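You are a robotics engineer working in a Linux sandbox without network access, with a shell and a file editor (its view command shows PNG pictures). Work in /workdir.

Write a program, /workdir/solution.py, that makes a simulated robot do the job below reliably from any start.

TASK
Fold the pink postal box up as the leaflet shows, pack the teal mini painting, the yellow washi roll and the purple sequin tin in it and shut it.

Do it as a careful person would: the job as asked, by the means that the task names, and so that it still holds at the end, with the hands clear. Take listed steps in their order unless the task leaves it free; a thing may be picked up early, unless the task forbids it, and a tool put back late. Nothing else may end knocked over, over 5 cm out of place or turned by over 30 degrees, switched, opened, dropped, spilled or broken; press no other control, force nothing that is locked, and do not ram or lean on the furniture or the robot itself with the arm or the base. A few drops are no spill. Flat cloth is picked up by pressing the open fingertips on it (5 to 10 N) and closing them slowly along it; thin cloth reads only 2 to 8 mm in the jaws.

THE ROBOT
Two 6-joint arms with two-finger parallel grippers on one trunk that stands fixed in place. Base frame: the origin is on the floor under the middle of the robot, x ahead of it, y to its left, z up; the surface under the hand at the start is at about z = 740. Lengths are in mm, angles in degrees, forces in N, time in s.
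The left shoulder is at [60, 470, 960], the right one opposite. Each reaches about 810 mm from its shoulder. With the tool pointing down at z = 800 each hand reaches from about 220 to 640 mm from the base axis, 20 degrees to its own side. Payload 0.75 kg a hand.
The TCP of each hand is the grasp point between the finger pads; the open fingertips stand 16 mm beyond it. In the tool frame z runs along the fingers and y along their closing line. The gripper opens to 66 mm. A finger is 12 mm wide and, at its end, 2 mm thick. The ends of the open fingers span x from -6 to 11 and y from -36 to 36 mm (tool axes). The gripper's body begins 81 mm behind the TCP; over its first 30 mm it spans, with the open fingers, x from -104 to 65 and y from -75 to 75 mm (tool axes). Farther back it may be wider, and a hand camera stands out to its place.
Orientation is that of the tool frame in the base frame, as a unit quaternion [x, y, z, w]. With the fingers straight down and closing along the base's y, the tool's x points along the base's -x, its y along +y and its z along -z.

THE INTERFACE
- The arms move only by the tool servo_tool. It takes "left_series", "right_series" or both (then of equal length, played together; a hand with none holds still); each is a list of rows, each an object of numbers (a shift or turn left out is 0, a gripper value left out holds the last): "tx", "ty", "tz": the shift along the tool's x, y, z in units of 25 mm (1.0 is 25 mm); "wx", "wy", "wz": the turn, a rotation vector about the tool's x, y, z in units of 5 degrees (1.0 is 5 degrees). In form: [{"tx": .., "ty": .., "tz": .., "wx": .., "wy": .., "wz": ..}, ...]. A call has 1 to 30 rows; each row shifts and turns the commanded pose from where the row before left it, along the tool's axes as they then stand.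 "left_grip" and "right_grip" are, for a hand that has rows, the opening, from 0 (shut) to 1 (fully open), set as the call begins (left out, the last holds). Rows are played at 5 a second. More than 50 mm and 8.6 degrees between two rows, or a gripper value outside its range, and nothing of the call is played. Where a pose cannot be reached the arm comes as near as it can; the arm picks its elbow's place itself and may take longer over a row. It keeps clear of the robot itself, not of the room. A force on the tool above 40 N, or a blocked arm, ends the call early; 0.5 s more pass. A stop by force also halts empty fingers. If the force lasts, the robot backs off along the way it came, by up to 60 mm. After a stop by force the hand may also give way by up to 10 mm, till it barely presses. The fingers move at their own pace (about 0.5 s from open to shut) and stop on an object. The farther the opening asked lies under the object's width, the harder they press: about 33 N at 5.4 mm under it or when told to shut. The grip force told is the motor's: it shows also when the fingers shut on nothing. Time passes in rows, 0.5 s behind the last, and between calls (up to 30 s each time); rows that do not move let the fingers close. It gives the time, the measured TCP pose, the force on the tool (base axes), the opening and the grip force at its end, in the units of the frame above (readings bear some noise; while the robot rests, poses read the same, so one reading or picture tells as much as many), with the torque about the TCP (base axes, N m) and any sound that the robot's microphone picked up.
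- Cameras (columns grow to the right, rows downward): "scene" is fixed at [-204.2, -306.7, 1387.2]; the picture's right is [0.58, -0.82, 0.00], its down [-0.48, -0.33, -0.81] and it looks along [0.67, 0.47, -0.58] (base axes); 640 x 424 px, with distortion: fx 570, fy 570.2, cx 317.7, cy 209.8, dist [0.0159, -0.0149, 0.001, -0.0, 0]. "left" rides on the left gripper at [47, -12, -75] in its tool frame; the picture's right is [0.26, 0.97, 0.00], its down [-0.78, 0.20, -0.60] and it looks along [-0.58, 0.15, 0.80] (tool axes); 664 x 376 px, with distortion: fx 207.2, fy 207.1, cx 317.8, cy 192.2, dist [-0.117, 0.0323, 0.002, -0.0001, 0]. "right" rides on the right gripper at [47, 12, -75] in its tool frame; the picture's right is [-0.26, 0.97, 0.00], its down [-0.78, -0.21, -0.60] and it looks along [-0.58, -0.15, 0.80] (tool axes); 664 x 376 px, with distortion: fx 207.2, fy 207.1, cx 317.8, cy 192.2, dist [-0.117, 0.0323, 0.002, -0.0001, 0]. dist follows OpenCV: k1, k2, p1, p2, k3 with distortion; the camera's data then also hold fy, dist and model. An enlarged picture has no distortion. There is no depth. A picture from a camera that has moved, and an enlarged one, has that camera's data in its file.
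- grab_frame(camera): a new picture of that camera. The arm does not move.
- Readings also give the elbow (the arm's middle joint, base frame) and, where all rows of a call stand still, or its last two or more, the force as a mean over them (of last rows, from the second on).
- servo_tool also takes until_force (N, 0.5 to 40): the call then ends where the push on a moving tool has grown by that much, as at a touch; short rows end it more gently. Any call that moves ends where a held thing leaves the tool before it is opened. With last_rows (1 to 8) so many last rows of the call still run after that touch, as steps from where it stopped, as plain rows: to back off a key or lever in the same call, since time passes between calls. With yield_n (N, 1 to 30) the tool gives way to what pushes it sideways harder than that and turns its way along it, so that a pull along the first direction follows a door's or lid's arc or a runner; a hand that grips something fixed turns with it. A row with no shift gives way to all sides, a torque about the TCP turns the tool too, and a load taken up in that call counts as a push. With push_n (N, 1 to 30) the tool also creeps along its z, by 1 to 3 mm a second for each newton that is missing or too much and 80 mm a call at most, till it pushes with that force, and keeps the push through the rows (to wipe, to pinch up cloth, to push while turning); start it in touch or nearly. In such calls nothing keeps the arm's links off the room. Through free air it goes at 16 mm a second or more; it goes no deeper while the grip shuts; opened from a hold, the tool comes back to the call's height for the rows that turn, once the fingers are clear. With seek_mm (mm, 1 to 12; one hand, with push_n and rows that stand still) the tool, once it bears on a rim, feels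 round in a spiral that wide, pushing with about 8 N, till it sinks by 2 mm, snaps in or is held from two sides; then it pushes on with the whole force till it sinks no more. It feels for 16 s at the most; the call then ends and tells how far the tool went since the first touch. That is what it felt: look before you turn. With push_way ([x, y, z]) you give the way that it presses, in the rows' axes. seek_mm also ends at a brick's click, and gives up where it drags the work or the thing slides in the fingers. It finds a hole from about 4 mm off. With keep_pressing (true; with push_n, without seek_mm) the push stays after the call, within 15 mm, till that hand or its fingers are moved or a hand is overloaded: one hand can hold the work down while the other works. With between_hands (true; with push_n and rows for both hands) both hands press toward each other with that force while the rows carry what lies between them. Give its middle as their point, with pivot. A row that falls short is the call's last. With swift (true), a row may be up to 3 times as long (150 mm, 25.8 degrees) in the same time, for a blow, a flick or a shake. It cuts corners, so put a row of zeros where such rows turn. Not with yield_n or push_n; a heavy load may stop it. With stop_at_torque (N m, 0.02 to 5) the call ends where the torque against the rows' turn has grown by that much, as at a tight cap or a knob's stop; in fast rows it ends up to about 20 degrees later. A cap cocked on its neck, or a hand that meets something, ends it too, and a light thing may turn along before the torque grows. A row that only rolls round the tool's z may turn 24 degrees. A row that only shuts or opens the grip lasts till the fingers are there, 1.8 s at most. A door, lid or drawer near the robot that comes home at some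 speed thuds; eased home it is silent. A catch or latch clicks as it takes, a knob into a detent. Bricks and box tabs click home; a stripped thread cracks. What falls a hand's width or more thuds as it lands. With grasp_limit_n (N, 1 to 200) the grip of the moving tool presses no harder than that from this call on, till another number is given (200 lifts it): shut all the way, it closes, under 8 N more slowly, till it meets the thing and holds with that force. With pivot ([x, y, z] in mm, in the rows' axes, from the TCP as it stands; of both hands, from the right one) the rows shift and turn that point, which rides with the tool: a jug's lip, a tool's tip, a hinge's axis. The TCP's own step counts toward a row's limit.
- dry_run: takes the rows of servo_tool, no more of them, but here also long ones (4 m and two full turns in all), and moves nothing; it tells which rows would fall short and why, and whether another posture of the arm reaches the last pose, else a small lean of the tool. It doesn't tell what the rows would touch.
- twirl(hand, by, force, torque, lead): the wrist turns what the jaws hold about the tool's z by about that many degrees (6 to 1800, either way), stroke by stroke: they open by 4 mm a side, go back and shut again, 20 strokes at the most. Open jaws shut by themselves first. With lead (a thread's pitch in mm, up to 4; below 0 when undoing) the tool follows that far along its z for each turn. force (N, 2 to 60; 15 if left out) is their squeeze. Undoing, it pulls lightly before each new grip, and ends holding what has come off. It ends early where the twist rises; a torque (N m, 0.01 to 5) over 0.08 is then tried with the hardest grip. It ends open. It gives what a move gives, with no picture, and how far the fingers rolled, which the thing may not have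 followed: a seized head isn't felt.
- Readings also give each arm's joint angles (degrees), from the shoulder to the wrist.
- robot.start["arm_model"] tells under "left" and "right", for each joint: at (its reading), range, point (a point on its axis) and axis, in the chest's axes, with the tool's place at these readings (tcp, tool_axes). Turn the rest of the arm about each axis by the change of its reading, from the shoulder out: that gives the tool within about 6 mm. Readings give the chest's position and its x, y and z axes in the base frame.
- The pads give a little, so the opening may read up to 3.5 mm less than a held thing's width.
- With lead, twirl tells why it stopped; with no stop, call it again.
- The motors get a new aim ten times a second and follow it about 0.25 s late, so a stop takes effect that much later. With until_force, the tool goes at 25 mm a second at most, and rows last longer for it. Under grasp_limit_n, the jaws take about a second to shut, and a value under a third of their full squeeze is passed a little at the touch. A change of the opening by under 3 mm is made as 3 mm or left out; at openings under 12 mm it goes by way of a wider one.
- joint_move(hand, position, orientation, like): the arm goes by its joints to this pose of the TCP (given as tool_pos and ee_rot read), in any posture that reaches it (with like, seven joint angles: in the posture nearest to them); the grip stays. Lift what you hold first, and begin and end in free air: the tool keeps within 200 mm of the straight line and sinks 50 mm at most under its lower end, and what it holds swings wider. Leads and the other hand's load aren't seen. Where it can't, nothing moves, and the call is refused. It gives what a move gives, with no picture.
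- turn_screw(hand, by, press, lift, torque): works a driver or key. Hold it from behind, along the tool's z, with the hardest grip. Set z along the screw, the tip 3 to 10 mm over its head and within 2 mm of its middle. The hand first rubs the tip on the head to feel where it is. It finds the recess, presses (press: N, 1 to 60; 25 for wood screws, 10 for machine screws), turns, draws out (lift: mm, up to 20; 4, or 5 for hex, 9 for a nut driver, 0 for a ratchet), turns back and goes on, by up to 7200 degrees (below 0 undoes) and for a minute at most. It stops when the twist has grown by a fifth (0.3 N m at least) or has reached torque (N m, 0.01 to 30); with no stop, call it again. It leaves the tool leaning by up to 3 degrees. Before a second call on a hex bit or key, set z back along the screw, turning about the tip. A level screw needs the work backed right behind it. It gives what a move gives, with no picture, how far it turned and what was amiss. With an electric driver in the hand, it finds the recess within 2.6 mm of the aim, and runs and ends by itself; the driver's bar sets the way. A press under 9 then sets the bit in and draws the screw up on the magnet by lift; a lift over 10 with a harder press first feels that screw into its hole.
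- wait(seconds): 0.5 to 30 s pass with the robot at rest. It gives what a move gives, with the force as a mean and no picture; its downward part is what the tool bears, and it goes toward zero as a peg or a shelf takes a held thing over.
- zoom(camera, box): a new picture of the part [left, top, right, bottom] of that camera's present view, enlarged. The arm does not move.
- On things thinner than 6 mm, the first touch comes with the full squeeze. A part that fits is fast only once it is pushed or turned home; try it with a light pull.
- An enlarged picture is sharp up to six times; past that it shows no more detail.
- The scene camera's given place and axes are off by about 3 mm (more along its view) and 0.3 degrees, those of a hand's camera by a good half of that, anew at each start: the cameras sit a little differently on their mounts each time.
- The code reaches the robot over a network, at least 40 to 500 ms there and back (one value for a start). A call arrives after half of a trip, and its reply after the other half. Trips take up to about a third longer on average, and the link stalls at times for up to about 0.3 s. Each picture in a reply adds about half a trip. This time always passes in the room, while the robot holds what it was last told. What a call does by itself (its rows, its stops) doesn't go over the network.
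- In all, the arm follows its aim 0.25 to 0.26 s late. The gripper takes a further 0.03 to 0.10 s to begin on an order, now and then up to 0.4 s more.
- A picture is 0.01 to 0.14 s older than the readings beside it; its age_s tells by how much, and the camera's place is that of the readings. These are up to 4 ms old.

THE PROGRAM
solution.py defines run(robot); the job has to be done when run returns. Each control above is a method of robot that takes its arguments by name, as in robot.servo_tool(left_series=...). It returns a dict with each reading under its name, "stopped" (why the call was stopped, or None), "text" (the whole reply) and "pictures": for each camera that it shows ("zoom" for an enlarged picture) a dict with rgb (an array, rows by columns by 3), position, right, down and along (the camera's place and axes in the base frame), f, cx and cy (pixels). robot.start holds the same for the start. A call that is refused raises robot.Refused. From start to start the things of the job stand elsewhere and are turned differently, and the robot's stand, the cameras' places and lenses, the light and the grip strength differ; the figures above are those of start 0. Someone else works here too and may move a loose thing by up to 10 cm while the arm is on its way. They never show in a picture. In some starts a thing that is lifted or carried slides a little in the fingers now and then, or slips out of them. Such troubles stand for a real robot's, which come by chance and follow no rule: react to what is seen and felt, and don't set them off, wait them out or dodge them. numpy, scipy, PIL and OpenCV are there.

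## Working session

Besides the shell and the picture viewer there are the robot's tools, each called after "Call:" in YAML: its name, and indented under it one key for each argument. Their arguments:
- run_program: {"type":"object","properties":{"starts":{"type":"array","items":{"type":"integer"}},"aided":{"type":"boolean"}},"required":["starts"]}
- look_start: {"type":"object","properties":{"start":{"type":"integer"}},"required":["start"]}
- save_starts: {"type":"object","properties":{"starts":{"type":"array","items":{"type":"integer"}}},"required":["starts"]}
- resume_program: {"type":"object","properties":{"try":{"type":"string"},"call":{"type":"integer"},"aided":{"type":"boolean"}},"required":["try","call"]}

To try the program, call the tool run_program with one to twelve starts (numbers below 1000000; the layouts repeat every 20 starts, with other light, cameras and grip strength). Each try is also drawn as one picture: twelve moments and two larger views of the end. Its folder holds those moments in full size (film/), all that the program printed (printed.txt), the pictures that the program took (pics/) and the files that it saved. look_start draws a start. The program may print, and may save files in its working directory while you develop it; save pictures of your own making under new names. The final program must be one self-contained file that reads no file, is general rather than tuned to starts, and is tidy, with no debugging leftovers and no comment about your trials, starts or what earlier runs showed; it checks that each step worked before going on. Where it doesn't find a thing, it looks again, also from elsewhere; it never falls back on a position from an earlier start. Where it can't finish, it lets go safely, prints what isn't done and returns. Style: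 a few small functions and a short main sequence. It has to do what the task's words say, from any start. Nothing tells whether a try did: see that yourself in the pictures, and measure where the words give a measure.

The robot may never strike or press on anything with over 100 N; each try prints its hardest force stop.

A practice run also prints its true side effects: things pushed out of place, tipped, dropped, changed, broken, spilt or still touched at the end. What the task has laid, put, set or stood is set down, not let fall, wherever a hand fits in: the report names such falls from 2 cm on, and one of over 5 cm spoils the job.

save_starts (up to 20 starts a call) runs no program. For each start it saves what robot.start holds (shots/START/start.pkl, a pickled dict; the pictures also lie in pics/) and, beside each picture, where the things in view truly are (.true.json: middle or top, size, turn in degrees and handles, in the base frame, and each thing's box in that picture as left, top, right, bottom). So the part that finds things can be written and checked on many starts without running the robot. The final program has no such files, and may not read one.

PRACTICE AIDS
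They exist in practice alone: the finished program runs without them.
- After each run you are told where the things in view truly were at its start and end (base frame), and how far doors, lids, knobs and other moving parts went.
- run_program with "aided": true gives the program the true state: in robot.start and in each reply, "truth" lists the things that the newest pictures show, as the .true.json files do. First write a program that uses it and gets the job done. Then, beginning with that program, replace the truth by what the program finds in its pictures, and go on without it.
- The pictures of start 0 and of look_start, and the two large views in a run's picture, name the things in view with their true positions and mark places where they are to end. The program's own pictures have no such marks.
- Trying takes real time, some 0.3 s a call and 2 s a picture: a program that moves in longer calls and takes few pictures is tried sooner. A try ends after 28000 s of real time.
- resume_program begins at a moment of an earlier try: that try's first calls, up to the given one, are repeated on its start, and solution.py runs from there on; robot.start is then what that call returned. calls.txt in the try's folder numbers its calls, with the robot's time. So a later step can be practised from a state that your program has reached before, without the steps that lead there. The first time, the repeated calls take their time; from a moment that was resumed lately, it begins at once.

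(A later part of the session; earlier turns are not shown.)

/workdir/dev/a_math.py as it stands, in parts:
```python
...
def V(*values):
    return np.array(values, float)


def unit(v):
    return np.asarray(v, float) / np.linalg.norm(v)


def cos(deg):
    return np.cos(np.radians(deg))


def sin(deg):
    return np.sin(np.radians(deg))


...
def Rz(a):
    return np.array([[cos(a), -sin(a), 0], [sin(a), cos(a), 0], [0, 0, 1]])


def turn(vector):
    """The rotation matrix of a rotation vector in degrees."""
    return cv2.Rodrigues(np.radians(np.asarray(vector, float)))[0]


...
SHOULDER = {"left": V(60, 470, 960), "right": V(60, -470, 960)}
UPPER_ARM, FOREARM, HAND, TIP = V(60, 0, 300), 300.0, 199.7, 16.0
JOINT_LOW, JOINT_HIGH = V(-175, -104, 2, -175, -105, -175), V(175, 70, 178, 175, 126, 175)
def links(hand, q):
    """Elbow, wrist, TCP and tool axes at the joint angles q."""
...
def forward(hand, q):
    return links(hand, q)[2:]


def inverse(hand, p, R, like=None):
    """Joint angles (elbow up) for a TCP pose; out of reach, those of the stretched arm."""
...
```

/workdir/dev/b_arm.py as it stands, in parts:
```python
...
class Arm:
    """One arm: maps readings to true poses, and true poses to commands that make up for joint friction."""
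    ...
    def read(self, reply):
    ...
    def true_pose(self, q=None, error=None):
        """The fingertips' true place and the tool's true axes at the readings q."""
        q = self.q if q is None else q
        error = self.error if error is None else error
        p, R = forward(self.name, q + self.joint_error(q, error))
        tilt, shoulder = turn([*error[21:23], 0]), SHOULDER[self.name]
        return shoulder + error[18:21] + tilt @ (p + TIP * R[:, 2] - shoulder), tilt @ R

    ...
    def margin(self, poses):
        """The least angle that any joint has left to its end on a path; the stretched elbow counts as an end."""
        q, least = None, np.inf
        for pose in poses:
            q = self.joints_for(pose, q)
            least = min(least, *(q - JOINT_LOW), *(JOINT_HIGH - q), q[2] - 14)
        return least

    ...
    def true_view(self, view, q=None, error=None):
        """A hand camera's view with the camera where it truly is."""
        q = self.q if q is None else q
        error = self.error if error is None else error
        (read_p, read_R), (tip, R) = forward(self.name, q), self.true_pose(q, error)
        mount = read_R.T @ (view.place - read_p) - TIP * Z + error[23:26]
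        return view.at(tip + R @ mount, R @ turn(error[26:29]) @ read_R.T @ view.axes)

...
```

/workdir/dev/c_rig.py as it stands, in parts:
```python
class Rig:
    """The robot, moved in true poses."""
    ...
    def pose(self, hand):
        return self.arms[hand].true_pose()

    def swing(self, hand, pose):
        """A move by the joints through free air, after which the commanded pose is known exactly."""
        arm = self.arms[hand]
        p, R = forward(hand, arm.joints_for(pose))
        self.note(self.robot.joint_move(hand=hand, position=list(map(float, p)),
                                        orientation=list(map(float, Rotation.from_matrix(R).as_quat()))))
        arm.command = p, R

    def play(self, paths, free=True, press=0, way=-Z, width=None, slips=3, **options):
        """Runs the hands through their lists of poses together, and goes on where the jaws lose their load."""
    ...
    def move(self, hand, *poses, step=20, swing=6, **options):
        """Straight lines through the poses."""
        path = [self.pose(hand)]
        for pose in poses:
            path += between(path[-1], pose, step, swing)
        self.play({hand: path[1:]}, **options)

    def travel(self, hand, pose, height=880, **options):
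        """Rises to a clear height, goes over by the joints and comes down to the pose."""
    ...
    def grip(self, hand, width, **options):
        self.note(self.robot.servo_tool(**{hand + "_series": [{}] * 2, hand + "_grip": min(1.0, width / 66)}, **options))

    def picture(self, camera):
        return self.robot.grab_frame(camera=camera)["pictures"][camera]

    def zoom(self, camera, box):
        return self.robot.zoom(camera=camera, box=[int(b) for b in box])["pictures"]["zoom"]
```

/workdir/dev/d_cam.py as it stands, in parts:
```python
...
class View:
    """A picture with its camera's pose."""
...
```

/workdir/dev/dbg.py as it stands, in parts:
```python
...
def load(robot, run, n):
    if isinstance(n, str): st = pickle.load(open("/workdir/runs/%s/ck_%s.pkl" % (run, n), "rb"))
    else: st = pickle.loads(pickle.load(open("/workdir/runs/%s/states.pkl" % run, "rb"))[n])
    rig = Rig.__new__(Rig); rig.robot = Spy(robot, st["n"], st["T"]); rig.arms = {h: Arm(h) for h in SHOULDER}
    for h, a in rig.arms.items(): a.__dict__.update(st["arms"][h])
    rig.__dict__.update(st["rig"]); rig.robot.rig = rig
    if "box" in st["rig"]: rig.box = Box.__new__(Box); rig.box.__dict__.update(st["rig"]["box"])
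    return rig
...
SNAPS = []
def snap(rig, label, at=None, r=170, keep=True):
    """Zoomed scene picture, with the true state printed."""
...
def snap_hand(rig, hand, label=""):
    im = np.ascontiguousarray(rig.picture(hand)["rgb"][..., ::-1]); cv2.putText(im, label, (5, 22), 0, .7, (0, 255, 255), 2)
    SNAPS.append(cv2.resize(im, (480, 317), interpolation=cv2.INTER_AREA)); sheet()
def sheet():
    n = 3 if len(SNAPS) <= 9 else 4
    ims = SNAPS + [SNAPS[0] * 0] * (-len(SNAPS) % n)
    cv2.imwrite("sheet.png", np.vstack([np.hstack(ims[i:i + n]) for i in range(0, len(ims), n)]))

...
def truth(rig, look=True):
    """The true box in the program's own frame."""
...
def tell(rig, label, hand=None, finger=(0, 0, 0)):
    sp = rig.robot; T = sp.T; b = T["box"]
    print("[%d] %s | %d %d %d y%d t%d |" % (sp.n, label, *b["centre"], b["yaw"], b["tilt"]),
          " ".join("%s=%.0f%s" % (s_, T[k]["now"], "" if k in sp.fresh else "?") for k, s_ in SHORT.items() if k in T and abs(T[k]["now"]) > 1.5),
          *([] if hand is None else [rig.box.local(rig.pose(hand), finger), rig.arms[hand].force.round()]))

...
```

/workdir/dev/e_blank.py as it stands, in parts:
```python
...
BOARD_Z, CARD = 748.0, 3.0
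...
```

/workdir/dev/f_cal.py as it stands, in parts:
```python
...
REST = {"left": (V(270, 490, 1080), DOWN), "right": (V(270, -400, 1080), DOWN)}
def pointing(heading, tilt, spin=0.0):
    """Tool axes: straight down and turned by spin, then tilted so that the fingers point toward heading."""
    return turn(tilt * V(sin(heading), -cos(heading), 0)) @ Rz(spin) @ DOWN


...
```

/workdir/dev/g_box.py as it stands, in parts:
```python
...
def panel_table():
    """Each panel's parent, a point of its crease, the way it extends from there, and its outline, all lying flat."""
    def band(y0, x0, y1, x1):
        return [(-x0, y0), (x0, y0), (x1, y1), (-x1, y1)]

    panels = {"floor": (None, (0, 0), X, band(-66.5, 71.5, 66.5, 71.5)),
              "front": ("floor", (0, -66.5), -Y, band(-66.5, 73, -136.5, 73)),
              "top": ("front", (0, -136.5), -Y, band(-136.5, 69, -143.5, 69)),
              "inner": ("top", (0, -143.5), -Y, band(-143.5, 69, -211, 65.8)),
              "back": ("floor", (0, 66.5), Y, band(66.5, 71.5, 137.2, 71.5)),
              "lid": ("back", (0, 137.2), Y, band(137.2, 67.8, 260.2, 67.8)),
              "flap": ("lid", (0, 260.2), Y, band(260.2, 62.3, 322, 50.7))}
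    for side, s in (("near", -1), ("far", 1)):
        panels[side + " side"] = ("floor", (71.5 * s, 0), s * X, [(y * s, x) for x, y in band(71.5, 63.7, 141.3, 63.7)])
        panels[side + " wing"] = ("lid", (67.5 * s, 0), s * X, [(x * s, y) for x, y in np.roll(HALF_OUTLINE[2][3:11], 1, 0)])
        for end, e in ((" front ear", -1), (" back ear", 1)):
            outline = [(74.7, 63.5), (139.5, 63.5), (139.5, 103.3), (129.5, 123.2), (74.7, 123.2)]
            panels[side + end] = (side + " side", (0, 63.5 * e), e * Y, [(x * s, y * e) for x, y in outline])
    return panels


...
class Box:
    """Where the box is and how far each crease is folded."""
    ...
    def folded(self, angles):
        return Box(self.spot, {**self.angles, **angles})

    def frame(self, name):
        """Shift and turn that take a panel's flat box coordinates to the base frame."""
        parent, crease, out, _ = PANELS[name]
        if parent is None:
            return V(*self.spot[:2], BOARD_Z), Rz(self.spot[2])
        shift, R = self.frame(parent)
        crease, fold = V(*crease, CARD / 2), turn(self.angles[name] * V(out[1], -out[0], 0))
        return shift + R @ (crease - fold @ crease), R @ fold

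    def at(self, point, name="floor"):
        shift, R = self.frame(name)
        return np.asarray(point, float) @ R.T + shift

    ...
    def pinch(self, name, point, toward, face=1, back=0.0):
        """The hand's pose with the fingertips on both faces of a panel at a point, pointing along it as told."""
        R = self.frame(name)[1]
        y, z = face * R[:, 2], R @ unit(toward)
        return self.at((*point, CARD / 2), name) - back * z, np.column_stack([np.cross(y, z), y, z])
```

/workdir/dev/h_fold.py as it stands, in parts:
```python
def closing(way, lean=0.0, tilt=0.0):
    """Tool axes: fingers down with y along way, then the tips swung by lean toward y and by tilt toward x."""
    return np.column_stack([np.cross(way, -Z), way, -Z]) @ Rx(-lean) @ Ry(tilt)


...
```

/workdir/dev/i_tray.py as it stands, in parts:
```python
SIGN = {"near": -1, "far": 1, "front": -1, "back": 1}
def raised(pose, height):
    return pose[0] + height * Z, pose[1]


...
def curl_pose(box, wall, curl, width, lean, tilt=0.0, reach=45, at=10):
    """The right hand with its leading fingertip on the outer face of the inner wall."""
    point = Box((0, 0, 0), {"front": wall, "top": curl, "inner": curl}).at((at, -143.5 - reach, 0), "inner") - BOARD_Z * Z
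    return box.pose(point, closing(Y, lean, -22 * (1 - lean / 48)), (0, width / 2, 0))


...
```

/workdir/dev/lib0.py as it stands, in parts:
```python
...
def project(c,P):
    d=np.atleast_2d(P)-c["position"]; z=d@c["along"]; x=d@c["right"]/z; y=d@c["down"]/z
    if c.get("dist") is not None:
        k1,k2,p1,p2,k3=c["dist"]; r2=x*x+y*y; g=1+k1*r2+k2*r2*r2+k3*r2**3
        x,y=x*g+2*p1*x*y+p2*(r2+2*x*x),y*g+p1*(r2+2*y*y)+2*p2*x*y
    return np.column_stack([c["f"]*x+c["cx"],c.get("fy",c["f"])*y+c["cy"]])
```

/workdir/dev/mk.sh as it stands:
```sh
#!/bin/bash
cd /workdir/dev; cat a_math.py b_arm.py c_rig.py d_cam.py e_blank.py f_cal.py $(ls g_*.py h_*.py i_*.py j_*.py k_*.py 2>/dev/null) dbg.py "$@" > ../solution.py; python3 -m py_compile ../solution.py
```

Call:
resume_program:
  try: "057_start8"
  call: 156
  aided: true

```text
start 8: the program ran to its end; ended at 439 s after 15 calls; force stops 0; side effects: order box right side is still touched; picture: runs/058_start8/film.png
truly, at the start (base frame, mm): pink postal box middle [405.0, 254.0, 749.0], turned 0.0 degrees; teal mini painting middle [356.0, -155.0, 756.0], turned -39.0 degrees; pink postal box inside top [405.0, 256.0, 751.0], turned 0.0 degrees; yellow washi roll middle [383.0, -64.0, 756.0], turned -38.0 degrees; purple sequin tin middle [522.0, -116.0, 756.0], turned -164.0 degrees; pink postal box left side middle [299.0, 254.0, 749.0], turned to -0.0 degrees (shut 90.0, open 0.0); parcel project board middle [390.0, 261.0, 744.0], turned -90.0 degrees; pink postal box left front ear middle [300.0, 161.0, 749.0], turned to -0.0 degrees (shut 90.0, open 0.0); pink postal box front wall middle [406.0, 153.0, 749.0], turned to -0.0 degrees (shut 90.0, open 0.0); pink postal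 box wall top middle [406.0, 114.0, 749.0], turned to 0.0 degrees (shut 90.0, open 0.0); pink postal box inner wall middle [407.0, 76.0, 749.0], turned to 0.0 degrees (shut 90.0, open 0.0); pink postal box left back ear middle [298.0, 346.0, 749.0], turned to 0.0 degrees (shut 90.0, open 0.0); pink postal box back wall middle [405.0, 356.0, 749.0], turned to -0.0 degrees (shut 90.0, open 0.0); pink postal box right side middle [512.0, 255.0, 749.0], turned to -0.0 degrees (shut 90.0, open 0.0); pink postal box right front ear middle [513.0, 163.0, 749.0], turned to -0.0 degrees (shut 90.0, open 0.0); pink postal box right back ear middle [511.0, 348.0, 749.0], turned to 0.0 degrees (shut 90.0, open 0.0)
truly, at the end (base frame, mm): pink postal box middle [400.0, 62.0, 750.0], turned -1.0 degrees; teal mini painting middle [356.0, -155.0, 756.0], turned -39.0 degrees; pink postal box inside top [400.0, 63.0, 751.0], turned -1.0 degrees; yellow washi roll middle [383.0, -64.0, 756.0], turned -38.0 degrees; purple sequin tin middle [522.0, -116.0, 756.0], turned -164.0 degrees; pink postal box inner wall middle [399.0, 2.0, 788.0], turned to 109.3 degrees (shut 90.0, open 0.0); pink postal box front wall middle [398.0, -5.0, 785.0], turned to 89.9 degrees (shut 90.0, open 0.0); pink postal box wall top middle [398.0, -2.0, 821.0], turned to 69.4 degrees (shut 90.0, open 0.0); pink postal box right front ear middle [441.0, -2.0, 785.0], turned to 89.6 degrees (shut 90.0, open 0.0); pink postal box right back ear middle [443.0, 124.0, 785.0], turned to 90.1 degrees (shut 90.0, open 0.0); pink postal box right side middle [472.0, 60.0, 785.0], turned to 89.1 degrees (shut 90.0, open 0.0); pink postal box left front ear middle [356.0, -1.0, 785.0], turned to 89.6 degrees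 (shut 90.0, open 0.0); pink postal box left side middle [328.0, 63.0, 785.0], turned to 89.4 degrees (shut 90.0, open 0.0); pink postal box back wall middle [402.0, 163.0, 750.0], turned to 0.1 degrees (shut 90.0, open 0.0); pink postal box left back ear middle [359.0, 126.0, 785.0], turned to 89.9 degrees (shut 90.0, open 0.0); pink postal box right lid wing middle [495.0, 261.0, 750.0], turned to 1.3 degrees (shut 90.0, open 0.0)
truly, parts that move: pink postal box left side turns from 90 (shut) to 0 (open) degrees: -0 at the start, -0 to 89.7 on the way, 89.4 at the end; pink postal box left front ear turns from 90 (shut) to 0 (open) degrees: -0 at the start, -0 to 97.7 on the way, 89.6 at the end; pink postal box front wall turns from 90 (shut) to 0 (open) degrees: -0 at the start, -0.1 to 90.4 on the way, 89.9 at the end; pink postal box wall top turns from 90 (shut) to 0 (open) degrees: 0 at the start, 0 to 93.6 on the way, 69.4 at the end; pink postal box inner wall turns from 90 (shut) to 0 (open) degrees: 0 at the start, 0 to 109.7 on the way, 109.3 at the end; pink postal box left back ear turns from 90 (shut) to 0 (open) degrees: 0 at the start, 0 to 89.9 on the way, 89.9 at the end; pink postal box back wall turns from 90 (shut) to 0 (open) degrees: -0 at the start, -1.4 to 0.1 on the way, 0.1 at the end; pink postal box right side turns from 90 (shut) to 0 (open) degrees: -0 at the start, -0 to 89.5 on the way, 89.1 at the end
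[398.6  59.5  -1.6] [ 10.3 -58.1  40.1]
[159] deep | 398 61 749 y-1 t0 | Ln=90 Rf=89 efn=90 eff=90 ebn=90 ebf=90 F=89 T=89 I=63 [ 10.6 -54.1  34.3] [-10. -16.   4.]
19.8 33.2
[160] shut | 399 62 749 y-1 t0 | Ln=90 Rf=89 efn=90 eff=90 ebn=90 ebf=90 F=90 T=90 I=74 [ 12.  -56.7  33.4] [-5. -6.  8.]
[162] deep | 399 62 749 y-1 t0 | Ln=90 Rf=89 efn=90 eff=90 ebn=90 ebf=90 F=89 T=90 I=72 [ 11.3 -57.   26.8] [2. 4. 6.]
18.8 33.5
[163] shut | 399 62 749 y-1 t0 | Ln=90 Rf=89 efn=90 eff=90 ebn=90 ebf=90 F=90 T=80 I=88 [ 11.3 -57.5  26.1] [-1. -0. 10.]
[165] deep | 399 60 750 y-1 t0 | Ln=90 Rf=89 efn=90 eff=90 ebn=90 ebf=90 F=89 T=82 I=76 [ 12.4 -54.4  22.8] [ -7. -10.   5.]
8.6 13.7
[166] shut | 403 67 749 y-2 t0 | Ln=89 Rf=89 efn=90 eff=90 ebn=90 ebf=90 F=90 T=70 I=110 [ 15.1 -57.9  22.4] [ -9. -16.   7.]
[170] open | 400 62 750 y-1 t0 | Ln=89 Rf=89 efn=90 eff=90? ebn=90 ebf=90 F=90 T=69 I=109
[171] end | 400 62 750 y-1 t0 | Ln=89 Rf=89 efn=90 eff=90 ebn=90 ebf=90 F=90 T=69 I=109
END call 171 real 79 s
```

View /workdir/runs/058_start8/sheet.png

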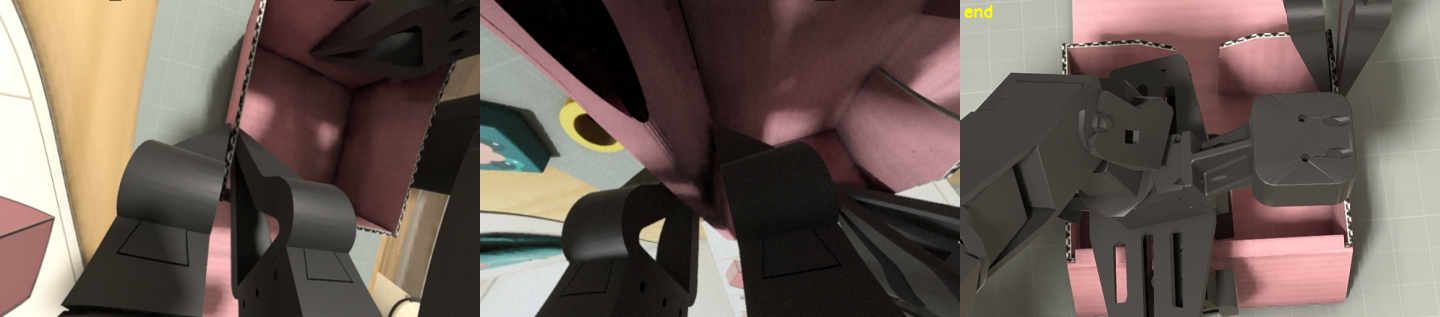

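```bash
cd /workdir; tail -18 runs/058_start8/calls.txt | cut -c1-300; ls runs/058_start8/pics | tail
```

```text
154 419.3 s servo_tool
155 420.5 s servo_tool
156 421.8 s servo_tool
157 421.9 s grab_frame
158 423.0 s servo_tool
159 424.2 s servo_tool
160 425.5 s servo_tool
161 427.5 s servo_tool
162 428.8 s servo_tool
163 430.0 s servo_tool
164 431.2 s servo_tool
165 432.5 s servo_tool
166 434.2 s servo_tool
167 434.4 s grab_frame
168 434.6 s grab_frame
169 436.0 s servo_tool
170 438.6 s wait
171 438.7 s zoom
200_scene.json
200_scene.png
210_left.json
210_left.png
211_right.json
211_right.png
214_zoom.json
214_zoom.png
```

```bash
cd /workdir/dev; cat >> dbg.py <<'E'
def zoom_at(rig, hand, point, r=50, label=""):
    v = rig.arms[hand].true_view(View(rig.picture(hand))); u = v.project(point)
    z = rig.zoom(hand, [max(0, u[0] - r), max(0, u[1] - r * .66), min(664, u[0] + r), min(376, u[1] + r * .66)])
    im = np.ascontiguousarray(z["rgb"][..., ::-1]); im = cv2.convertScaleAbs(im, alpha=1.6); cv2.putText(im, label, (5, 22), 0, .7, (0, 255, 255), 2)
    SNAPS.append(cv2.resize(im, (480, 317), interpolation=cv2.INTER_AREA)); sheet()
E
cat > e30.py <<'E'
FROM=("057_start8",156)
def trial(rig):
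    R=rig.arms["right"]; box=rig.box=truth(rig)
    zoom_at(rig,"left",box.at((39,-55,3)),60,"0")
    for reach in (64,):
        rig.grip("right",30)
        rig.play({"right":[curl_pose(box,90,90,10,0,reach=reach)]*3},free=False); tell(rig,"deep","right")
        rig.play({"right":[curl_pose(box,90,90,10,0,reach=reach)]*3},free=False); tell(rig,"deep","right")
        rig.grip("right",0,grasp_limit_n=200); print(R.width,rig.reply["right_grip_force"]); tell(rig,"shut","right")
        print(rig.reply["text"][:1500].replace("\n"," | ")[-700:])
    zoom_at(rig,"left",box.at((39,-55,3)),60,"1")
    rig.grip("right",24); tell(rig,"open")
    box=rig.box=truth(rig)
    P=lambda z: box.pose((10,-61,z),closing(Y))
    rig.move("right",P(90)); rig.grip("right",0); rig.move("right",P(78))
    for N in (5,12,20):
        rig.play({"right":[P(73)]*2},free=False,press=N); tell(rig,"N%d"%N,"right")
    zoom_at(rig,"left",box.at((39,-55,3)),60,"2")
    rig.move("right",P(100)); tell(rig,"up")
E
./mk.sh e30.py
```

```text
(no output)
```

Call:
resume_program:
  try: "057_start8"
  call: 156
  aided: true

```text
start 8: the program ran to its end; ended at 439 s after 20 calls; force stops 0; side effects: order box right side is still touched; picture: runs/059_start8/film.png
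truly, at the start (base frame, mm): pink postal box middle [405.0, 254.0, 749.0], turned 0.0 degrees; teal mini painting middle [356.0, -155.0, 756.0], turned -39.0 degrees; pink postal box inside top [405.0, 256.0, 751.0], turned 0.0 degrees; yellow washi roll middle [383.0, -64.0, 756.0], turned -38.0 degrees; purple sequin tin middle [522.0, -116.0, 756.0], turned -164.0 degrees; pink postal box left side middle [299.0, 254.0, 749.0], turned to -0.0 degrees (shut 90.0, open 0.0); parcel project board middle [390.0, 261.0, 744.0], turned -90.0 degrees; pink postal box left front ear middle [300.0, 161.0, 749.0], turned to -0.0 degrees (shut 90.0, open 0.0); pink postal box front wall middle [406.0, 153.0, 749.0], turned to -0.0 degrees (shut 90.0, open 0.0); pink postal box wall top middle [406.0, 114.0, 749.0], turned to 0.0 degrees (shut 90.0, open 0.0); pink postal box inner wall middle [407.0, 76.0, 749.0], turned to 0.0 degrees (shut 90.0, open 0.0); pink postal box left back ear middle [298.0, 346.0, 749.0], turned to 0.0 degrees (shut 90.0, open 0.0); pink postal box back wall middle [405.0, 356.0, 749.0], turned to -0.0 degrees (shut 90.0, open 0.0); pink postal box right side middle [512.0, 255.0, 749.0], turned to -0.0 degrees (shut 90.0, open 0.0); pink postal box right front ear middle [513.0, 163.0, 749.0], turned to -0.0 degrees (shut 90.0, open 0.0); pink postal box right back ear middle [511.0, 348.0, 749.0], turned to 0.0 degrees (shut 90.0, open 0.0)
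truly, at the end (base frame, mm): pink postal box middle [398.0, 61.0, 750.0], turned -1.0 degrees; teal mini painting middle [356.0, -155.0, 756.0], turned -39.0 degrees; pink postal box inside top [398.0, 62.0, 751.0], turned -1.0 degrees; yellow washi roll middle [383.0, -64.0, 756.0], turned -38.0 degrees; purple sequin tin middle [522.0, -116.0, 756.0], turned -164.0 degrees; pink postal box right back ear middle [442.0, 123.0, 786.0], turned to 90.1 degrees (shut 90.0, open 0.0); pink postal box right side middle [470.0, 59.0, 785.0], turned to 89.0 degrees (shut 90.0, open 0.0); pink postal box wall top middle [397.0, -3.0, 820.0], turned to 87.5 degrees (shut 90.0, open 0.0); pink postal box inner wall middle [397.0, 1.0, 785.0], turned to 91.9 degrees (shut 90.0, open 0.0); pink postal box front wall middle [397.0, -6.0, 785.0], turned to 89.6 degrees (shut 90.0, open 0.0); pink postal box back wall middle [400.0, 162.0, 750.0], turned to -0.5 degrees (shut 90.0, open 0.0); pink postal box left back ear middle [357.0, 124.0, 786.0], turned to 89.9 degrees (shut 90.0, open 0.0); pink postal box left side middle [326.0, 62.0, 785.0], turned to 89.4 degrees (shut 90.0, open 0.0); pink postal box right lid wing middle [493.0, 260.0, 750.0], turned to 1.4 degrees (shut 90.0, open 0.0); pink postal box lid middle [402.0, 259.0, 750.0], turned to 0.0 degrees (shut 90.0, open 0.0); parcel project board middle [390.0, 261.0, 744.0], turned -90.0 degrees
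truly, parts that move: pink postal box left side turns from 90 (shut) to 0 (open) degrees: -0 at the start, -0 to 89.7 on the way, 89.4 at the end; pink postal box left front ear turns from 90 (shut) to 0 (open) degrees: -0 at the start, -0 to -0 on the way, -0 at the end; pink postal box front wall turns from 90 (shut) to 0 (open) degrees: -0 at the start, -0 to 89.9 on the way, 89.6 at the end; pink postal box wall top turns from 90 (shut) to 0 (open) degrees: 0 at the start, 0 to 93.6 on the way, 87.5 at the end; pink postal box inner wall turns from 90 (shut) to 0 (open) degrees: 0 at the start, 0 to 105.7 on the way, 91.9 at the end; pink postal box left back ear turns from 90 (shut) to 0 (open) degrees: 0 at the start, 0 to 89.9 on the way, 89.9 at the end; pink postal box back wall turns from 90 (shut) to 0 (open) degrees: -0 at the start, -0.6 to 0.3 on the way, -0.5 at the end; pink postal box right side turns from 90 (shut) to 0 (open) degrees: -0 at the start, -0 to 89.5 on the way, 89 at the end
[161] deep | 398 61 749 y-1 t0 | Ln=90 Rf=89 efn=90? eff=90? ebn=90 ebf=90 F=89 T=91 I=67 [ 11.1 -53.9  24.1] [-10. -15.   6.]
[162] deep | 398 61 749 y-1 t0 | Ln=90 Rf=89 efn=90? eff=90? ebn=90 ebf=90 F=89 T=90 I=73 [ 10.8 -57.4  21.4] [2. 3. 4.]
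8.2 33.3
[163] shut | 399 63 749 y-1 t0 | Ln=90 Rf=88 efn=90? eff=90? ebn=90 ebf=90 F=90 T=74 I=106 [ 12.7 -61.5  20.3] [1. 4. 8.]
rist_torque: [0.29, 0.19, -0.2] | left_width: 1.7 | left_grip_force: 32.9 | left_joint angles: [30.8, 41.5, 0.0, 81.3, 41.9, 48.5, 97.5] | left_elbow: [268.9, 346.1, 1145.1] | right_tool_pos: [400.8, 2.7, 785.6] | right_ee_rot: [-0.005, 0.98, 0.007, 0.197] | right_contact_force: [1.4, 3.5, 7.6] | right_mean force: [0.73, 3.16, 7.9] | right_wrist_torque: [-0.48, 0.2, -0.14] | right_width: 8.2 | right_grip_force: 33.3 | right_joint angles: [60.7, 50.8, 0.0, 65.6, -24.1, 53.8, 72.9] | right_elbow: [192.0, -234.1, 1103.0] | right joints allow a turn about the tool's z of: [100.0, -240.0] | chest position: [-0.3, 0.1, 960.0] | chest axes: [[1.0, 0.0, 0.0001], [0.0, 1.0, 0.0], [-0.0001, 0.0, 1.0]]
[166] open | 399 61 750 y-1 t0 | Ln=90 Rf=88 efn=90? eff=90? ebn=90 ebf=90 F=90 T=76 I=104
   [171] heard: click, click
[171] N5 | 399 61 750 y-1 t0 | Ln=89 Rf=89 efn=90? eff=90? ebn=90 ebf=90 F=90 T=80 I=99 [  9.9 -61.4  73. ] [ 0.  0. 10.]
[172] N12 | 399 61 750 y-1 t0 | Ln=89 Rf=89 efn=90? eff=90? ebn=90 ebf=90 F=90 T=84 I=96 [ 10.2 -61.4  71.8] [10. 15. 22.]
[173] N20 | 399 61 750 y-1 t0 | Ln=89 Rf=89 efn=90? eff=90? ebn=90 ebf=90 F=90 T=87 I=93 [ 10.1 -61.7  71.6] [ -8. -13.  22.]
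[176] up | 398 61 750 y-1 t0 | Ln=89 Rf=89 efn=90? eff=90? ebn=90 ebf=90 F=90 T=88 I=92
END call 176 real 29 s
```

View /workdir/runs/059_start8/sheet.png

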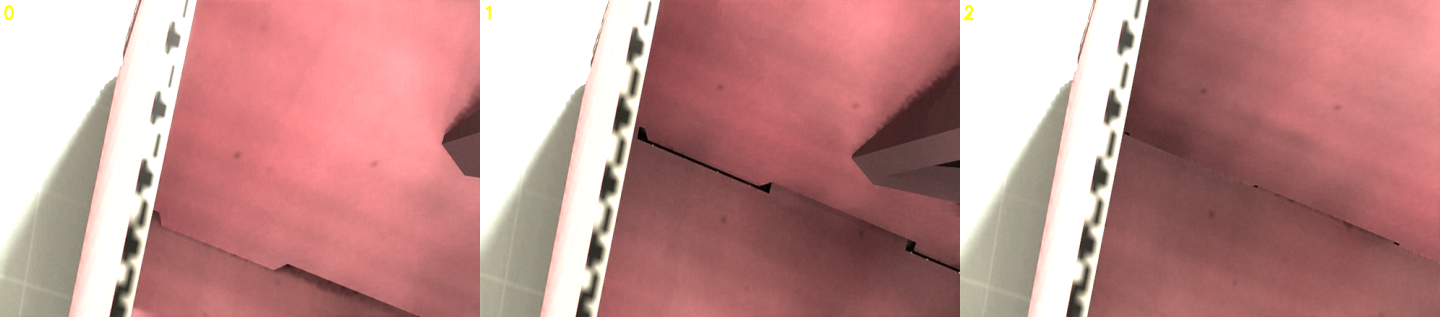

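```bash
cd /workdir; ls runs/059_start8/film; python3 -c "
import cv2
im=cv2.imread('runs/059_start8/film.png'); print(im.shape)
h=im.shape[0]
cv2.imwrite('/tmp/a.png', im[int(h*0.55):])"
```

```text
00_421s.png
01_421s.png
02_422s.png
03_422s.png
04_422s.png
05_422s.png
06_430s.png
07_430s.png
08_430s.png
09_430s.png
10_439s.png
11_439s.png
(1000, 1280, 3)
```

View /tmp/a.png

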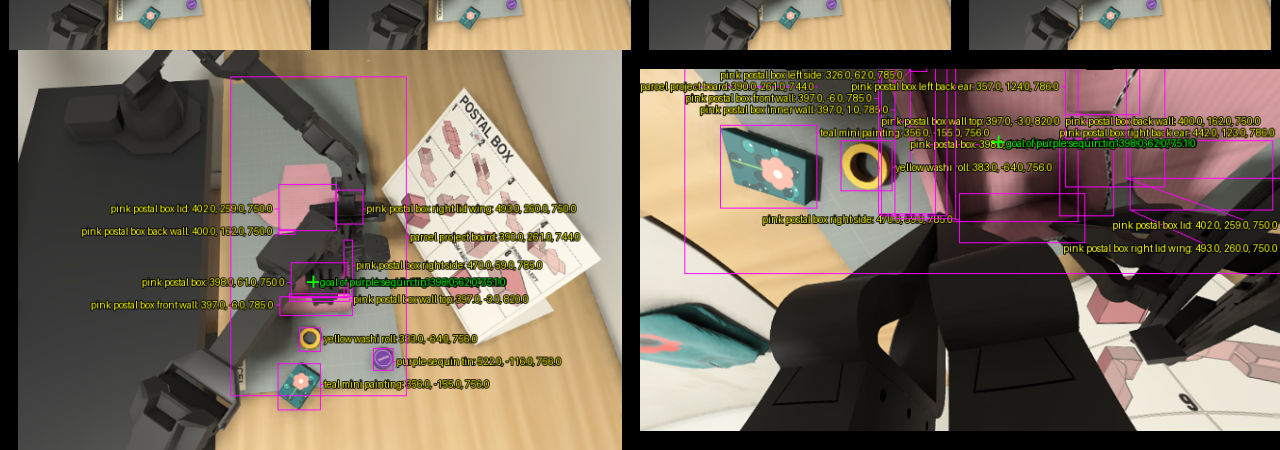

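```bash
cd /workdir/dev; python3 - <<'E'
import re
s=open('g_box.py').read()
s=s.replace('''panels = {"floor": (None, (0, 0), X, band''','''panels = {"floor": (None, (0, -66.5), Y, band''')
s=s.replace('''        if parent is None:
            return V(*self.spot[:2], BOARD_Z), Rz(self.spot[2])
        shift, R = self.frame(parent)
''','''        shift, R = self.frame(parent) if parent else (V(*self.spot[:2], BOARD_Z), Rz(self.spot[2]))
''')
open('g_box.py','w').write(s)
E
cat ld.py; cat > t14.py <<'E'
exec(open('ld.py').read())
L,R=Arm("left"),Arm("right")
for spot in ((398,60,0),(398,115,0),(345,100,0)):
  box=Box(spot,{"front":90,"top":90,"inner":90})
  print(spot,"right",[round(R.margin([box.folded({"floor":t}).pinch("front",(0,-100),(sin(k),cos(k),0),1) for t in (0,20,40)])) for k in (-20,0,20,35)],
   [round(R.margin([box.folded({"floor":t}).pinch("front",(0,-100),(sin(k),cos(k),0),-1) for t in (0,20,40)])) for k in (-20,0,20,35)])
  for back,lid in ((35,0),(45,20),(70,20)):
    for side,s in (("near",-1),("far",1)):
      n=side+" wing"
      print(back,lid,side,[[round(L.margin([box.folded({"back":back,"lid":lid,n:a}).pinch(n,(112*s,218),(-s*sin(k),-cos(k),0),f) for a in np.linspace(0,165,20)])) for f in (1,-1)] for k in (0,15,30)])
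  print("flap",[[round(L.margin([box.folded({"back":40-40*t,"lid":0,"flap":137*t}).pinch("flap",(0,300),(sin(k),-cos(k),0),f) for t in np.linspace(0,1,20)])) for f in (1,-1)] for k in (0,15,30)])
E
python3 t14.py
```

```text
import glob
exec("".join(open('/workdir/dev/'+f).read() for f in "a_math.py b_arm.py c_rig.py d_cam.py e_blank.py f_cal.py".split()+sorted(f.split('/')[-1] for f in glob.glob('/workdir/dev/[g-k]_*.py'))+["dbg.py"]))
(398, 60, 0) right [-6, 13, 22, 23] [-6, 13, 22, 23]
35 0 near [[-4, 31], [0, 21], [3, 13]]
35 0 far [[30, -4], [20, -1], [11, 7]]
45 20 near [[8, 0], [28, -2], [31, -4]]
45 20 far [[-4, 19], [-2, 27], [-3, 7]]
70 20 near [[46, -5], [33, -5], [9, -5]]
70 20 far [[-2, 23], [-2, -2], [-4, -4]]
flap [[-5, 24], [-3, 29], [2, 32]]
(398, 115, 0) right [-6, -5, 10, 13] [-6, -5, 10, 13]
35 0 near [[-2, 31], [2, 19], [-1, 10]]
35 0 far [[32, -3], [23, -5], [12, -1]]
45 20 near [[-2, 9], [8, 5], [23, 3]]
45 20 far [[-4, 11], [-2, 21], [-3, 16]]
70 20 near [[44, -2], [39, -3], [19, -3]]
70 20 far [[-3, 32], [-4, 10], [-5, -5]]
flap [[-3, 29], [-3, 34], [-3, 33]]
(345, 100, 0) right [-6, 12, 19, 20] [-6, 12, 19, 20]
35 0 near [[-2, 20], [3, 9], [1, 1]]
35 0 far [[39, -2], [29, 0], [22, -5]]
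45 20 near [[7, 4], [26, 2], [20, 1]]
45 20 far [[-3, 14], [-2, 29], [-5, 29]]
70 20 near [[53, -3], [42, -3], [23, -3]]
70 20 far [[-2, 39], [-2, 26], [-5, -5]]
flap [[-3, 33], [0, 34], [4, 23]]
```

```bash
cd /workdir/dev; python3 - <<'E'
s=open('g_box.py').read()
s=s.replace('''self.at((*point, CARD / 2), name) - back''','''self.at((*point, CARD / 2)[:3], name) - back''')
s+='''
    def toward(self, angles, step=6):
        """The box's states on the way to these fold angles."""
        count = int(max(abs(angles[name] - self.angles[name]) for name in angles) / step) + 1
        return [self.folded({name: self.angles[name] + (angles[name] - self.angles[name]) * k / count for name in angles})
                for k in range(1, count + 1)]
'''
open('g_box.py','w').write(s)
E
cat > j_lid.py <<'E'


def front_grip(box, back=0.0):
    return box.pinch("front", (0, -98, 5), (sin(22), cos(22), 0), 1, back)


def wing_grip(box, side, face, back=0.0):
    s = SIGN[side]
    return box.pinch(side + " wing", (112 * s, 218), (-s * sin(10), -cos(10), 0), face, back)


def work(rig, grips, angles, step=6, **options):
    """Folds the box to these angles with the hands that hold it."""
    states = rig.box.toward(angles, step)
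    rig.play({hand: [grip(box) for box in states] for hand, grip in grips.items()}, free=False, **options)
    rig.box = states[-1]
E
cat > e30.py <<'E'
FROM=("059_start8",176)
def trial(rig):
    L,R=rig.arms["left"],rig.arms["right"]
    rig.grip("left",30); rig.move("left",raised(rig.pose("left"),60),(V(420,470,1000),pointing(-90,20,-90)))
    box=rig.box=truth(rig)
    rig.travel("right",front_grip(box,50),840,width=36); rig.move("right",front_grip(box)); rig.grip("right",0); tell(rig,"grip %.1f"%R.width)
    work(rig,{"right":front_grip},{"floor":35},4); snap(rig,"tilt",r=260,at=(0,100,60))
    rig.box=rig.box.folded({"back":-6,"lid":-2})
    for side in ("far","near"):
        n=side+" wing"; b=rig.box
        up={"floor":0,"back":70,"lid":12}
        states=b.toward(up)+b.folded(up).toward({n:165})
        m={f:L.margin([wing_grip(b,side,f) for b in states]) for f in (1,-1)}; face=max(m,key=m.get); print(m)
        g=lambda b,back=0: wing_grip(b,side,face,back)
        rig.travel("left",g(b,70),1000,width=66); rig.move("left",g(b)); snap_hand(rig,"left"); rig.grip("left",0); snap(rig,"pinch %.1f"%L.width,r=260,at=(0,100,60))
        if side=="far": work(rig,{"right":front_grip,"left":g},{"floor":0,"back":88,"lid":5},4); tell(rig,"back")
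        work(rig,{"left":g},up,4)
        for a in (90,140,155,165,172):
            work(rig,{"left":g},{n:a},8); tell(rig,"%d %s"%(a,L.force))
        snap(rig,"over",r=260,at=(0,100,60))
        rig.robot.wait(seconds=10)
        work(rig,{"left":g},{n:92},8); work(rig,{"left":g},{"back":40,"lid":0},4)
        rig.grip("left",30); rig.move("left",g(rig.box,60),raised(g(rig.box,130),30)); snap(rig,"rest",r=260,at=(0,100,60))
E
./mk.sh e30.py
```

```text
(no output)
```

Call:
resume_program:
  try: "059_start8"
  call: 176
  aided: true

```text
start 8: the program ran to its end; ended at 444 s after 2 calls; force stops 0; side effects: none; picture: runs/060_start8/film.png
truly, at the start (base frame, mm): pink postal box middle [405.0, 254.0, 749.0], turned 0.0 degrees; teal mini painting middle [356.0, -155.0, 756.0], turned -39.0 degrees; pink postal box inside top [405.0, 256.0, 751.0], turned 0.0 degrees; yellow washi roll middle [383.0, -64.0, 756.0], turned -38.0 degrees; purple sequin tin middle [522.0, -116.0, 756.0], turned -164.0 degrees; pink postal box left side middle [299.0, 254.0, 749.0], turned to -0.0 degrees (shut 90.0, open 0.0); parcel project board middle [390.0, 261.0, 744.0], turned -90.0 degrees; pink postal box left front ear middle [300.0, 161.0, 749.0], turned to -0.0 degrees (shut 90.0, open 0.0); pink postal box front wall middle [406.0, 153.0, 749.0], turned to -0.0 degrees (shut 90.0, open 0.0); pink postal box wall top middle [406.0, 114.0, 749.0], turned to 0.0 degrees (shut 90.0, open 0.0); pink postal box inner wall middle [407.0, 76.0, 749.0], turned to 0.0 degrees (shut 90.0, open 0.0); pink postal box left back ear middle [298.0, 346.0, 749.0], turned to 0.0 degrees (shut 90.0, open 0.0); pink postal box back wall middle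 [405.0, 356.0, 749.0], turned to -0.0 degrees (shut 90.0, open 0.0); pink postal box right side middle [512.0, 255.0, 749.0], turned to -0.0 degrees (shut 90.0, open 0.0); pink postal box right front ear middle [513.0, 163.0, 749.0], turned to -0.0 degrees (shut 90.0, open 0.0); pink postal box right back ear middle [511.0, 348.0, 749.0], turned to 0.0 degrees (shut 90.0, open 0.0)
truly, at the end (base frame, mm): pink postal box middle [398.0, 61.0, 750.0], turned -1.0 degrees; teal mini painting middle [356.0, -155.0, 756.0], turned -39.0 degrees; pink postal box inside top [398.0, 62.0, 751.0], turned -1.0 degrees; yellow washi roll middle [383.0, -64.0, 756.0], turned -38.0 degrees; purple sequin tin middle [522.0, -116.0, 756.0], turned -164.0 degrees; pink postal box wall top middle [397.0, -3.0, 820.0], turned to 87.5 degrees (shut 90.0, open 0.0); pink postal box inner wall middle [397.0, 1.0, 785.0], turned to 91.9 degrees (shut 90.0, open 0.0); pink postal box front wall middle [397.0, -6.0, 785.0], turned to 89.6 degrees (shut 90.0, open 0.0); pink postal box right side middle [470.0, 59.0, 785.0], turned to 89.0 degrees (shut 90.0, open 0.0); pink postal box left side middle [326.0, 62.0, 785.0], turned to 89.4 degrees (shut 90.0, open 0.0); pink postal box right back ear middle [442.0, 123.0, 785.0], turned to 90.1 degrees (shut 90.0, open 0.0); pink postal box left back ear middle [357.0, 125.0, 785.0], turned to 89.9 degrees (shut 90.0, open 0.0); pink postal box back wall middle [400.0, 162.0, 750.0], turned to -0.1 degrees (shut 90.0, open 0.0); pink postal box right lid wing middle [493.0, 260.0, 750.0], turned to 1.4 degrees (shut 90.0, open 0.0); pink postal box lid middle [402.0, 259.0, 749.0], turned to 0.1 degrees (shut 90.0, open 0.0); pink postal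 box lid flap middle [403.0, 350.0, 750.0], turned to 0.2 degrees (shut 90.0, open 0.0)
truly, parts that move: pink postal box left side turns from 90 (shut) to 0 (open) degrees: -0 at the start, -0 to 89.7 on the way, 89.4 at the end; pink postal box left front ear turns from 90 (shut) to 0 (open) degrees: -0 at the start, -0 to -0 on the way, -0 at the end; pink postal box front wall turns from 90 (shut) to 0 (open) degrees: -0 at the start, -0 to 89.9 on the way, 89.6 at the end; pink postal box wall top turns from 90 (shut) to 0 (open) degrees: 0 at the start, 0 to 93.6 on the way, 87.5 at the end; pink postal box inner wall turns from 90 (shut) to 0 (open) degrees: 0 at the start, 0 to 105.7 on the way, 91.9 at the end; pink postal box left back ear turns from 90 (shut) to 0 (open) degrees: 0 at the start, 0 to 89.9 on the way, 89.9 at the end; pink postal box back wall turns from 90 (shut) to 0 (open) degrees: -0 at the start, -0.6 to 0.3 on the way, -0.1 at the end; pink postal box right side turns from 90 (shut) to 0 (open) degrees: -0 at the start, -0 to 89.5 on the way, 89 at the end
   [178] left hand out of reach, approached as far as the arm can: row 19 (row 19: joint 6 at its end (1 is at the shoulder); short by 6.0 mm and 3.0 degrees)
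  File "solution.py", line 301, in move
    self.play({hand: path[1:]}, **options)
    ~~~~~~~~~^^^^^^^^^^^^^^^^^^^^^^^^^^^^^
  File "solution.py", line 889, in play_saved
    STATES[self.robot.n] = state_of(self); return _play(self, *a, **k)
                                                  ~~~~~^^^^^^^^^^^^^^^
  File "solution.py", line 291, in play
    raise Failed("a pose was out of reach")
<run_path>.Failed: a pose was out of reach

END call 178 real 29 s
```

```bash
cd /workdir/dev; cat > fake.py <<'E'
"""Offline kinematic stand-in for the robot: joint limits, table, trunk and hand-to-hand clearance."""
import sys, traceback
from scipy.spatial import cKDTree
def cuboid(xr, yr, dr, n=10):
    g = np.array(np.meshgrid(*[np.linspace(a, b, max(2, int(abs(b - a) / n) + 1)) for a, b in (xr, yr, dr)], indexing="ij")).reshape(3, -1).T
    on = np.any([(g[:, i] == r[0]) | (g[:, i] == r[1]) for i, r in enumerate((xr, yr, dr))], axis=0)
    return g[on] * V(1, 1, -1)
BODY = np.vstack([cuboid((-30, 30), (-76, 76), (88, 118)), cuboid((30, 64), (-30, 30), (88, 108)), cuboid((-114, -40), (-30, 30), (112, 155)), cuboid((-33, 33), (-33, 33), (118, 250))])
def hand_cloud(w):
    f = [(x, s * (w / 2 + o), -d) for d in np.arange(0, 88, 6.0) for x in (max(-26, -6 - d * .32), 0, min(26, 9 + d * .28)) for o in (0, min(28, 2 + d * .42)) for s in (1, -1)]
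    return np.vstack([f, BODY])
def arm_cloud(h, q, w):
    e, wr, p, R = links(h, q); c = hand_cloud(w) @ R.T + p + TIP * R[:, 2]
    d = unit(wr - e); a = unit(np.cross(d, Z)); b = np.cross(d, a)
    return np.vstack([c, [e + t * (wr - e) + 38 * (cos(k) * a + sin(k) * b) for t in np.linspace(0, 1, 16) for k in range(0, 360, 45)]])
class FakeRobot:
    Refused = RuntimeError
    def __init__(s, q=None):
        s.q = q or {h: inverse(h, *REST[h]) for h in SHOULDER}; s.w = dict.fromkeys(SHOULDER, 66.0); s.n = 0; s.cmd = {h: forward(h, s.q[h]) for h in SHOULDER}; s.start = s.reply(); s.log = {}; s.t = 0; s.shut = 2.0
    def reply(s):
        r = {"stopped": None, "text": "heard: click, click"}
        for h in SHOULDER:
            p, R = forward(h, s.q[h]); q = s.q[h] * (V(-1, 1, 1, -1, 1, -1) if h == "left" else 1)
            r.update({h + "_tool_pos": p, h + "_ee_rot": Rotation.from_matrix(R).as_quat(), h + "_joint angles": np.insert(q, 2, 0), h + "_width": s.w[h], h + "_contact_force": [0, 0, 0], h + "_grip_force": 0})
        return r
    def where(s):
        f = [f for f in traceback.extract_stack()[:-2] if f.name not in ("play", "play_saved", "move", "travel", "grip", "servo_tool", "joint_move", "<module>", "work", "check", "settle", "call")]
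        return "/".join("%s:%d" % (x.name, x.lineno) for x in f[-2:])
    def check(s, before):
        c = {h: arm_cloud(h, s.q[h], s.w[h]) for h in SHOULDER}
        v = {"hands": cKDTree(c["left"]).query(c["right"], distance_upper_bound=60)[0].min() - 12}
        for h in SHOULDER:
            if np.allclose(before[h], s.q[h]): continue
            m = np.r_[s.q[h] - JOINT_LOW, JOINT_HIGH - s.q[h], s.q[h][2] - 14]
            v["%s j%d" % (h, [1, 2, 3, 4, 5, 6, 1, 2, 3, 4, 5, 6, 3][m.argmin()])] = m.min() - 8
            v[h + " table"] = c[h][60:, 2].min() - 750
            v[h + " jump"] = 30 - np.abs(s.q[h] - before[h]).max()
            v[h + " trunk"] = min([99] + list(c[h][np.abs(c[h][:, 1]) < 600][:, 0][c[h][np.abs(c[h][:, 1]) < 600][:, 2] < 960] - 165))
        bad = {k: x for k, x in v.items() if x < 0}
        if bad:
            at = s.where()
            for k, x in bad.items(): s.log[at, k] = min(x, s.log.get((at, k), 0))
    def servo_tool(s, **k):
        s.n += 1
        for h in SHOULDER:
            if h + "_grip" in k: s.w[h] = max(s.shut, 66 * k[h + "_grip"])
        n = max(len(k.get(h + "_series", [])) for h in SHOULDER); s.t += n / 5 + .9
        for i in range(n):
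            before = dict(s.q)
            for h in SHOULDER:
                if h + "_series" in k:
                    r = k[h + "_series"][i]; p, R = s.cmd[h]
                    s.cmd[h] = p + R @ V(*[25 * r.get(a, 0) for a in ("tx", "ty", "tz")]), R @ turn([5 * r.get(a, 0) for a in ("wx", "wy", "wz")])
                    s.q[h] = inverse(h, *s.cmd[h], s.q[h])
            if i % 2 == (n - 1) % 2: s.check(before)
        return s.reply()
    def joint_move(s, hand, position, orientation):
        s.cmd[hand] = V(*position), Rotation.from_quat(orientation).as_matrix(); s.q[hand] = inverse(hand, *s.cmd[hand]); return s.reply()
    def wait(s, seconds): s.t += seconds; return s.reply()
    def report(s):
        for (at, k), x in s.log.items(): print("   !", at, k, round(x))
        print("   calls", s.n, "time %.0f" % s.t)
Arm.lag = lambda s, q, lean: np.zeros(6)
Arm.learn_lag = lambda s, b: None
STIFFNESS = STIFFNESS * 1e3
Rig.play = _play
def truth(rig, look=True): return rig.box
def tell(*a, **k): pass
snap = snap_hand = zoom_at = mark = tell
def fake_rig(box):
    rig = Rig(FakeRobot()); rig.box = box
    for a in rig.arms.values(): a.error = a.error * 0; a.command = a.read_pose
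    return rig
def fake_from(run, n):
    st = pickle.loads(pickle.load(open("/workdir/runs/%s/states.pkl" % run, "rb"))[n]); q = {}
    for h in SHOULDER:
        a = Arm(h); a.__dict__.update(st["arms"][h]); p, R = a.true_pose(); q[h] = inverse(h, p - TIP * R[:, 2], R, a.q)
    rig = Rig(FakeRobot(q)); rig.__dict__.update(st["rig"]); rig.box = Box(st["rig"]["box"]["spot"], st["rig"]["box"]["angles"])
    for a in rig.arms.values(): a.error = a.error * 0; a.command = a.read_pose
    return rig
E
cat > dry.py <<'E'
import sys
exec(open('ld.py').read()); exec(open('fake.py').read()); exec(compile(open(sys.argv[1]).read(),"exp","exec"))
rig=fake_from(*FROM); trial(rig); rig.robot.report()
E
sed -i 's/rig.move("left",raised(rig.pose("left"),60),(V(420,470,1000),pointing(-90,20,-90)))/rig.travel("left",(V(420,500,1020),pointing(-90,20,0)))/' e30.py; python3 dry.py e30.py; ./mk.sh e30.py
```

```text
{1: np.float64(-3.532079004138467), -1: np.float64(15.334387436096165)}
{1: np.float64(5.749728093493843), -1: np.float64(-2.868040409418711)}
   ! trial:4 hands -3
   ! trial:7 right jump -38
   ! trial:16 left j3 -10
   ! trial:17 left j3 -10
   ! trial:15 left trunk -22
   ! trial:17 left trunk -12
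   ! trial:17 left j6 -2
   ! trial:17 left jump -307
   ! trial:19 hands -11
   ! trial:22 hands -9
   calls 35 time 108
```

```bash
cd /workdir/dev; cat > j_lid.py <<'E'


def front_grip(box, back=0.0):
    return box.pinch("front", (0, -98, 5), (sin(22), cos(22), 0), 1, back)


def wing_grip(box, side, back=0.0):
    s = SIGN[side]
    return box.pinch(side + " wing", (114 * s, 218), (-s * sin(4), -cos(4), 0), s, back)


def work(rig, grips, angles, step=6, **options):
    """Folds the box to these angles with the hands that hold it."""
    states = rig.box.toward(angles, step)
    rig.play({hand: [grip(box) for box in states] for hand, grip in grips.items()}, free=False, **options)
    rig.box = states[-1]
E
cat > e30.py <<'E'
FROM=("059_start8",176)
def trial(rig):
    L,R=rig.arms["left"],rig.arms["right"]
    rig.grip("left",30); rig.travel("left",(V(420,500,1020),pointing(-90,20,0)))
    box=rig.box=truth(rig).folded({"front":90,"top":90,"inner":90})
    rig.travel("right",front_grip(box,50),840,width=36); rig.move("right",front_grip(box)); rig.grip("right",0); tell(rig,"grip %.1f"%R.width)
    work(rig,{"right":front_grip},{"floor":35},4); snap(rig,"tilt",r=260,at=(0,100,60))
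    rig.box=rig.box.folded({"back":-6,"lid":-2})
    for side in ("near","far"):
        n=side+" wing"; b=rig.box
        g=lambda b,back=0: wing_grip(b,side,back)
        rig.travel("left",g(b,70),1000,width=66); rig.move("left",g(b)); snap_hand(rig,"left"); rig.grip("left",0); snap(rig,"pinch %.1f"%L.width,r=260,at=(0,100,60))
        if side=="near":
            work(rig,{"right":front_grip,"left":g},{"floor":0,"back":86,"lid":0},4); tell(rig,"back")
            work(rig,{"left":g},{"back":37},4)
        for a in (90,140,155,165,172):
            work(rig,{"left":g},{n:a},8); tell(rig,"%d %s"%(a,L.force))
        snap(rig,"over",r=260,at=(0,100,60))
        rig.robot.wait(seconds=10)
        work(rig,{"left":g},{n:92},8)
        rig.grip("left",30); rig.move("left",g(rig.box,60),raised(g(rig.box,100),30)); snap(rig,"rest",r=260,at=(0,100,60))
E
python3 dry.py e30.py; ./mk.sh e30.py
```

```text
   ! trial:4 hands -3
   ! trial:7 right jump -59
   ! trial:12 left j6 0
   calls 31 time 98
```

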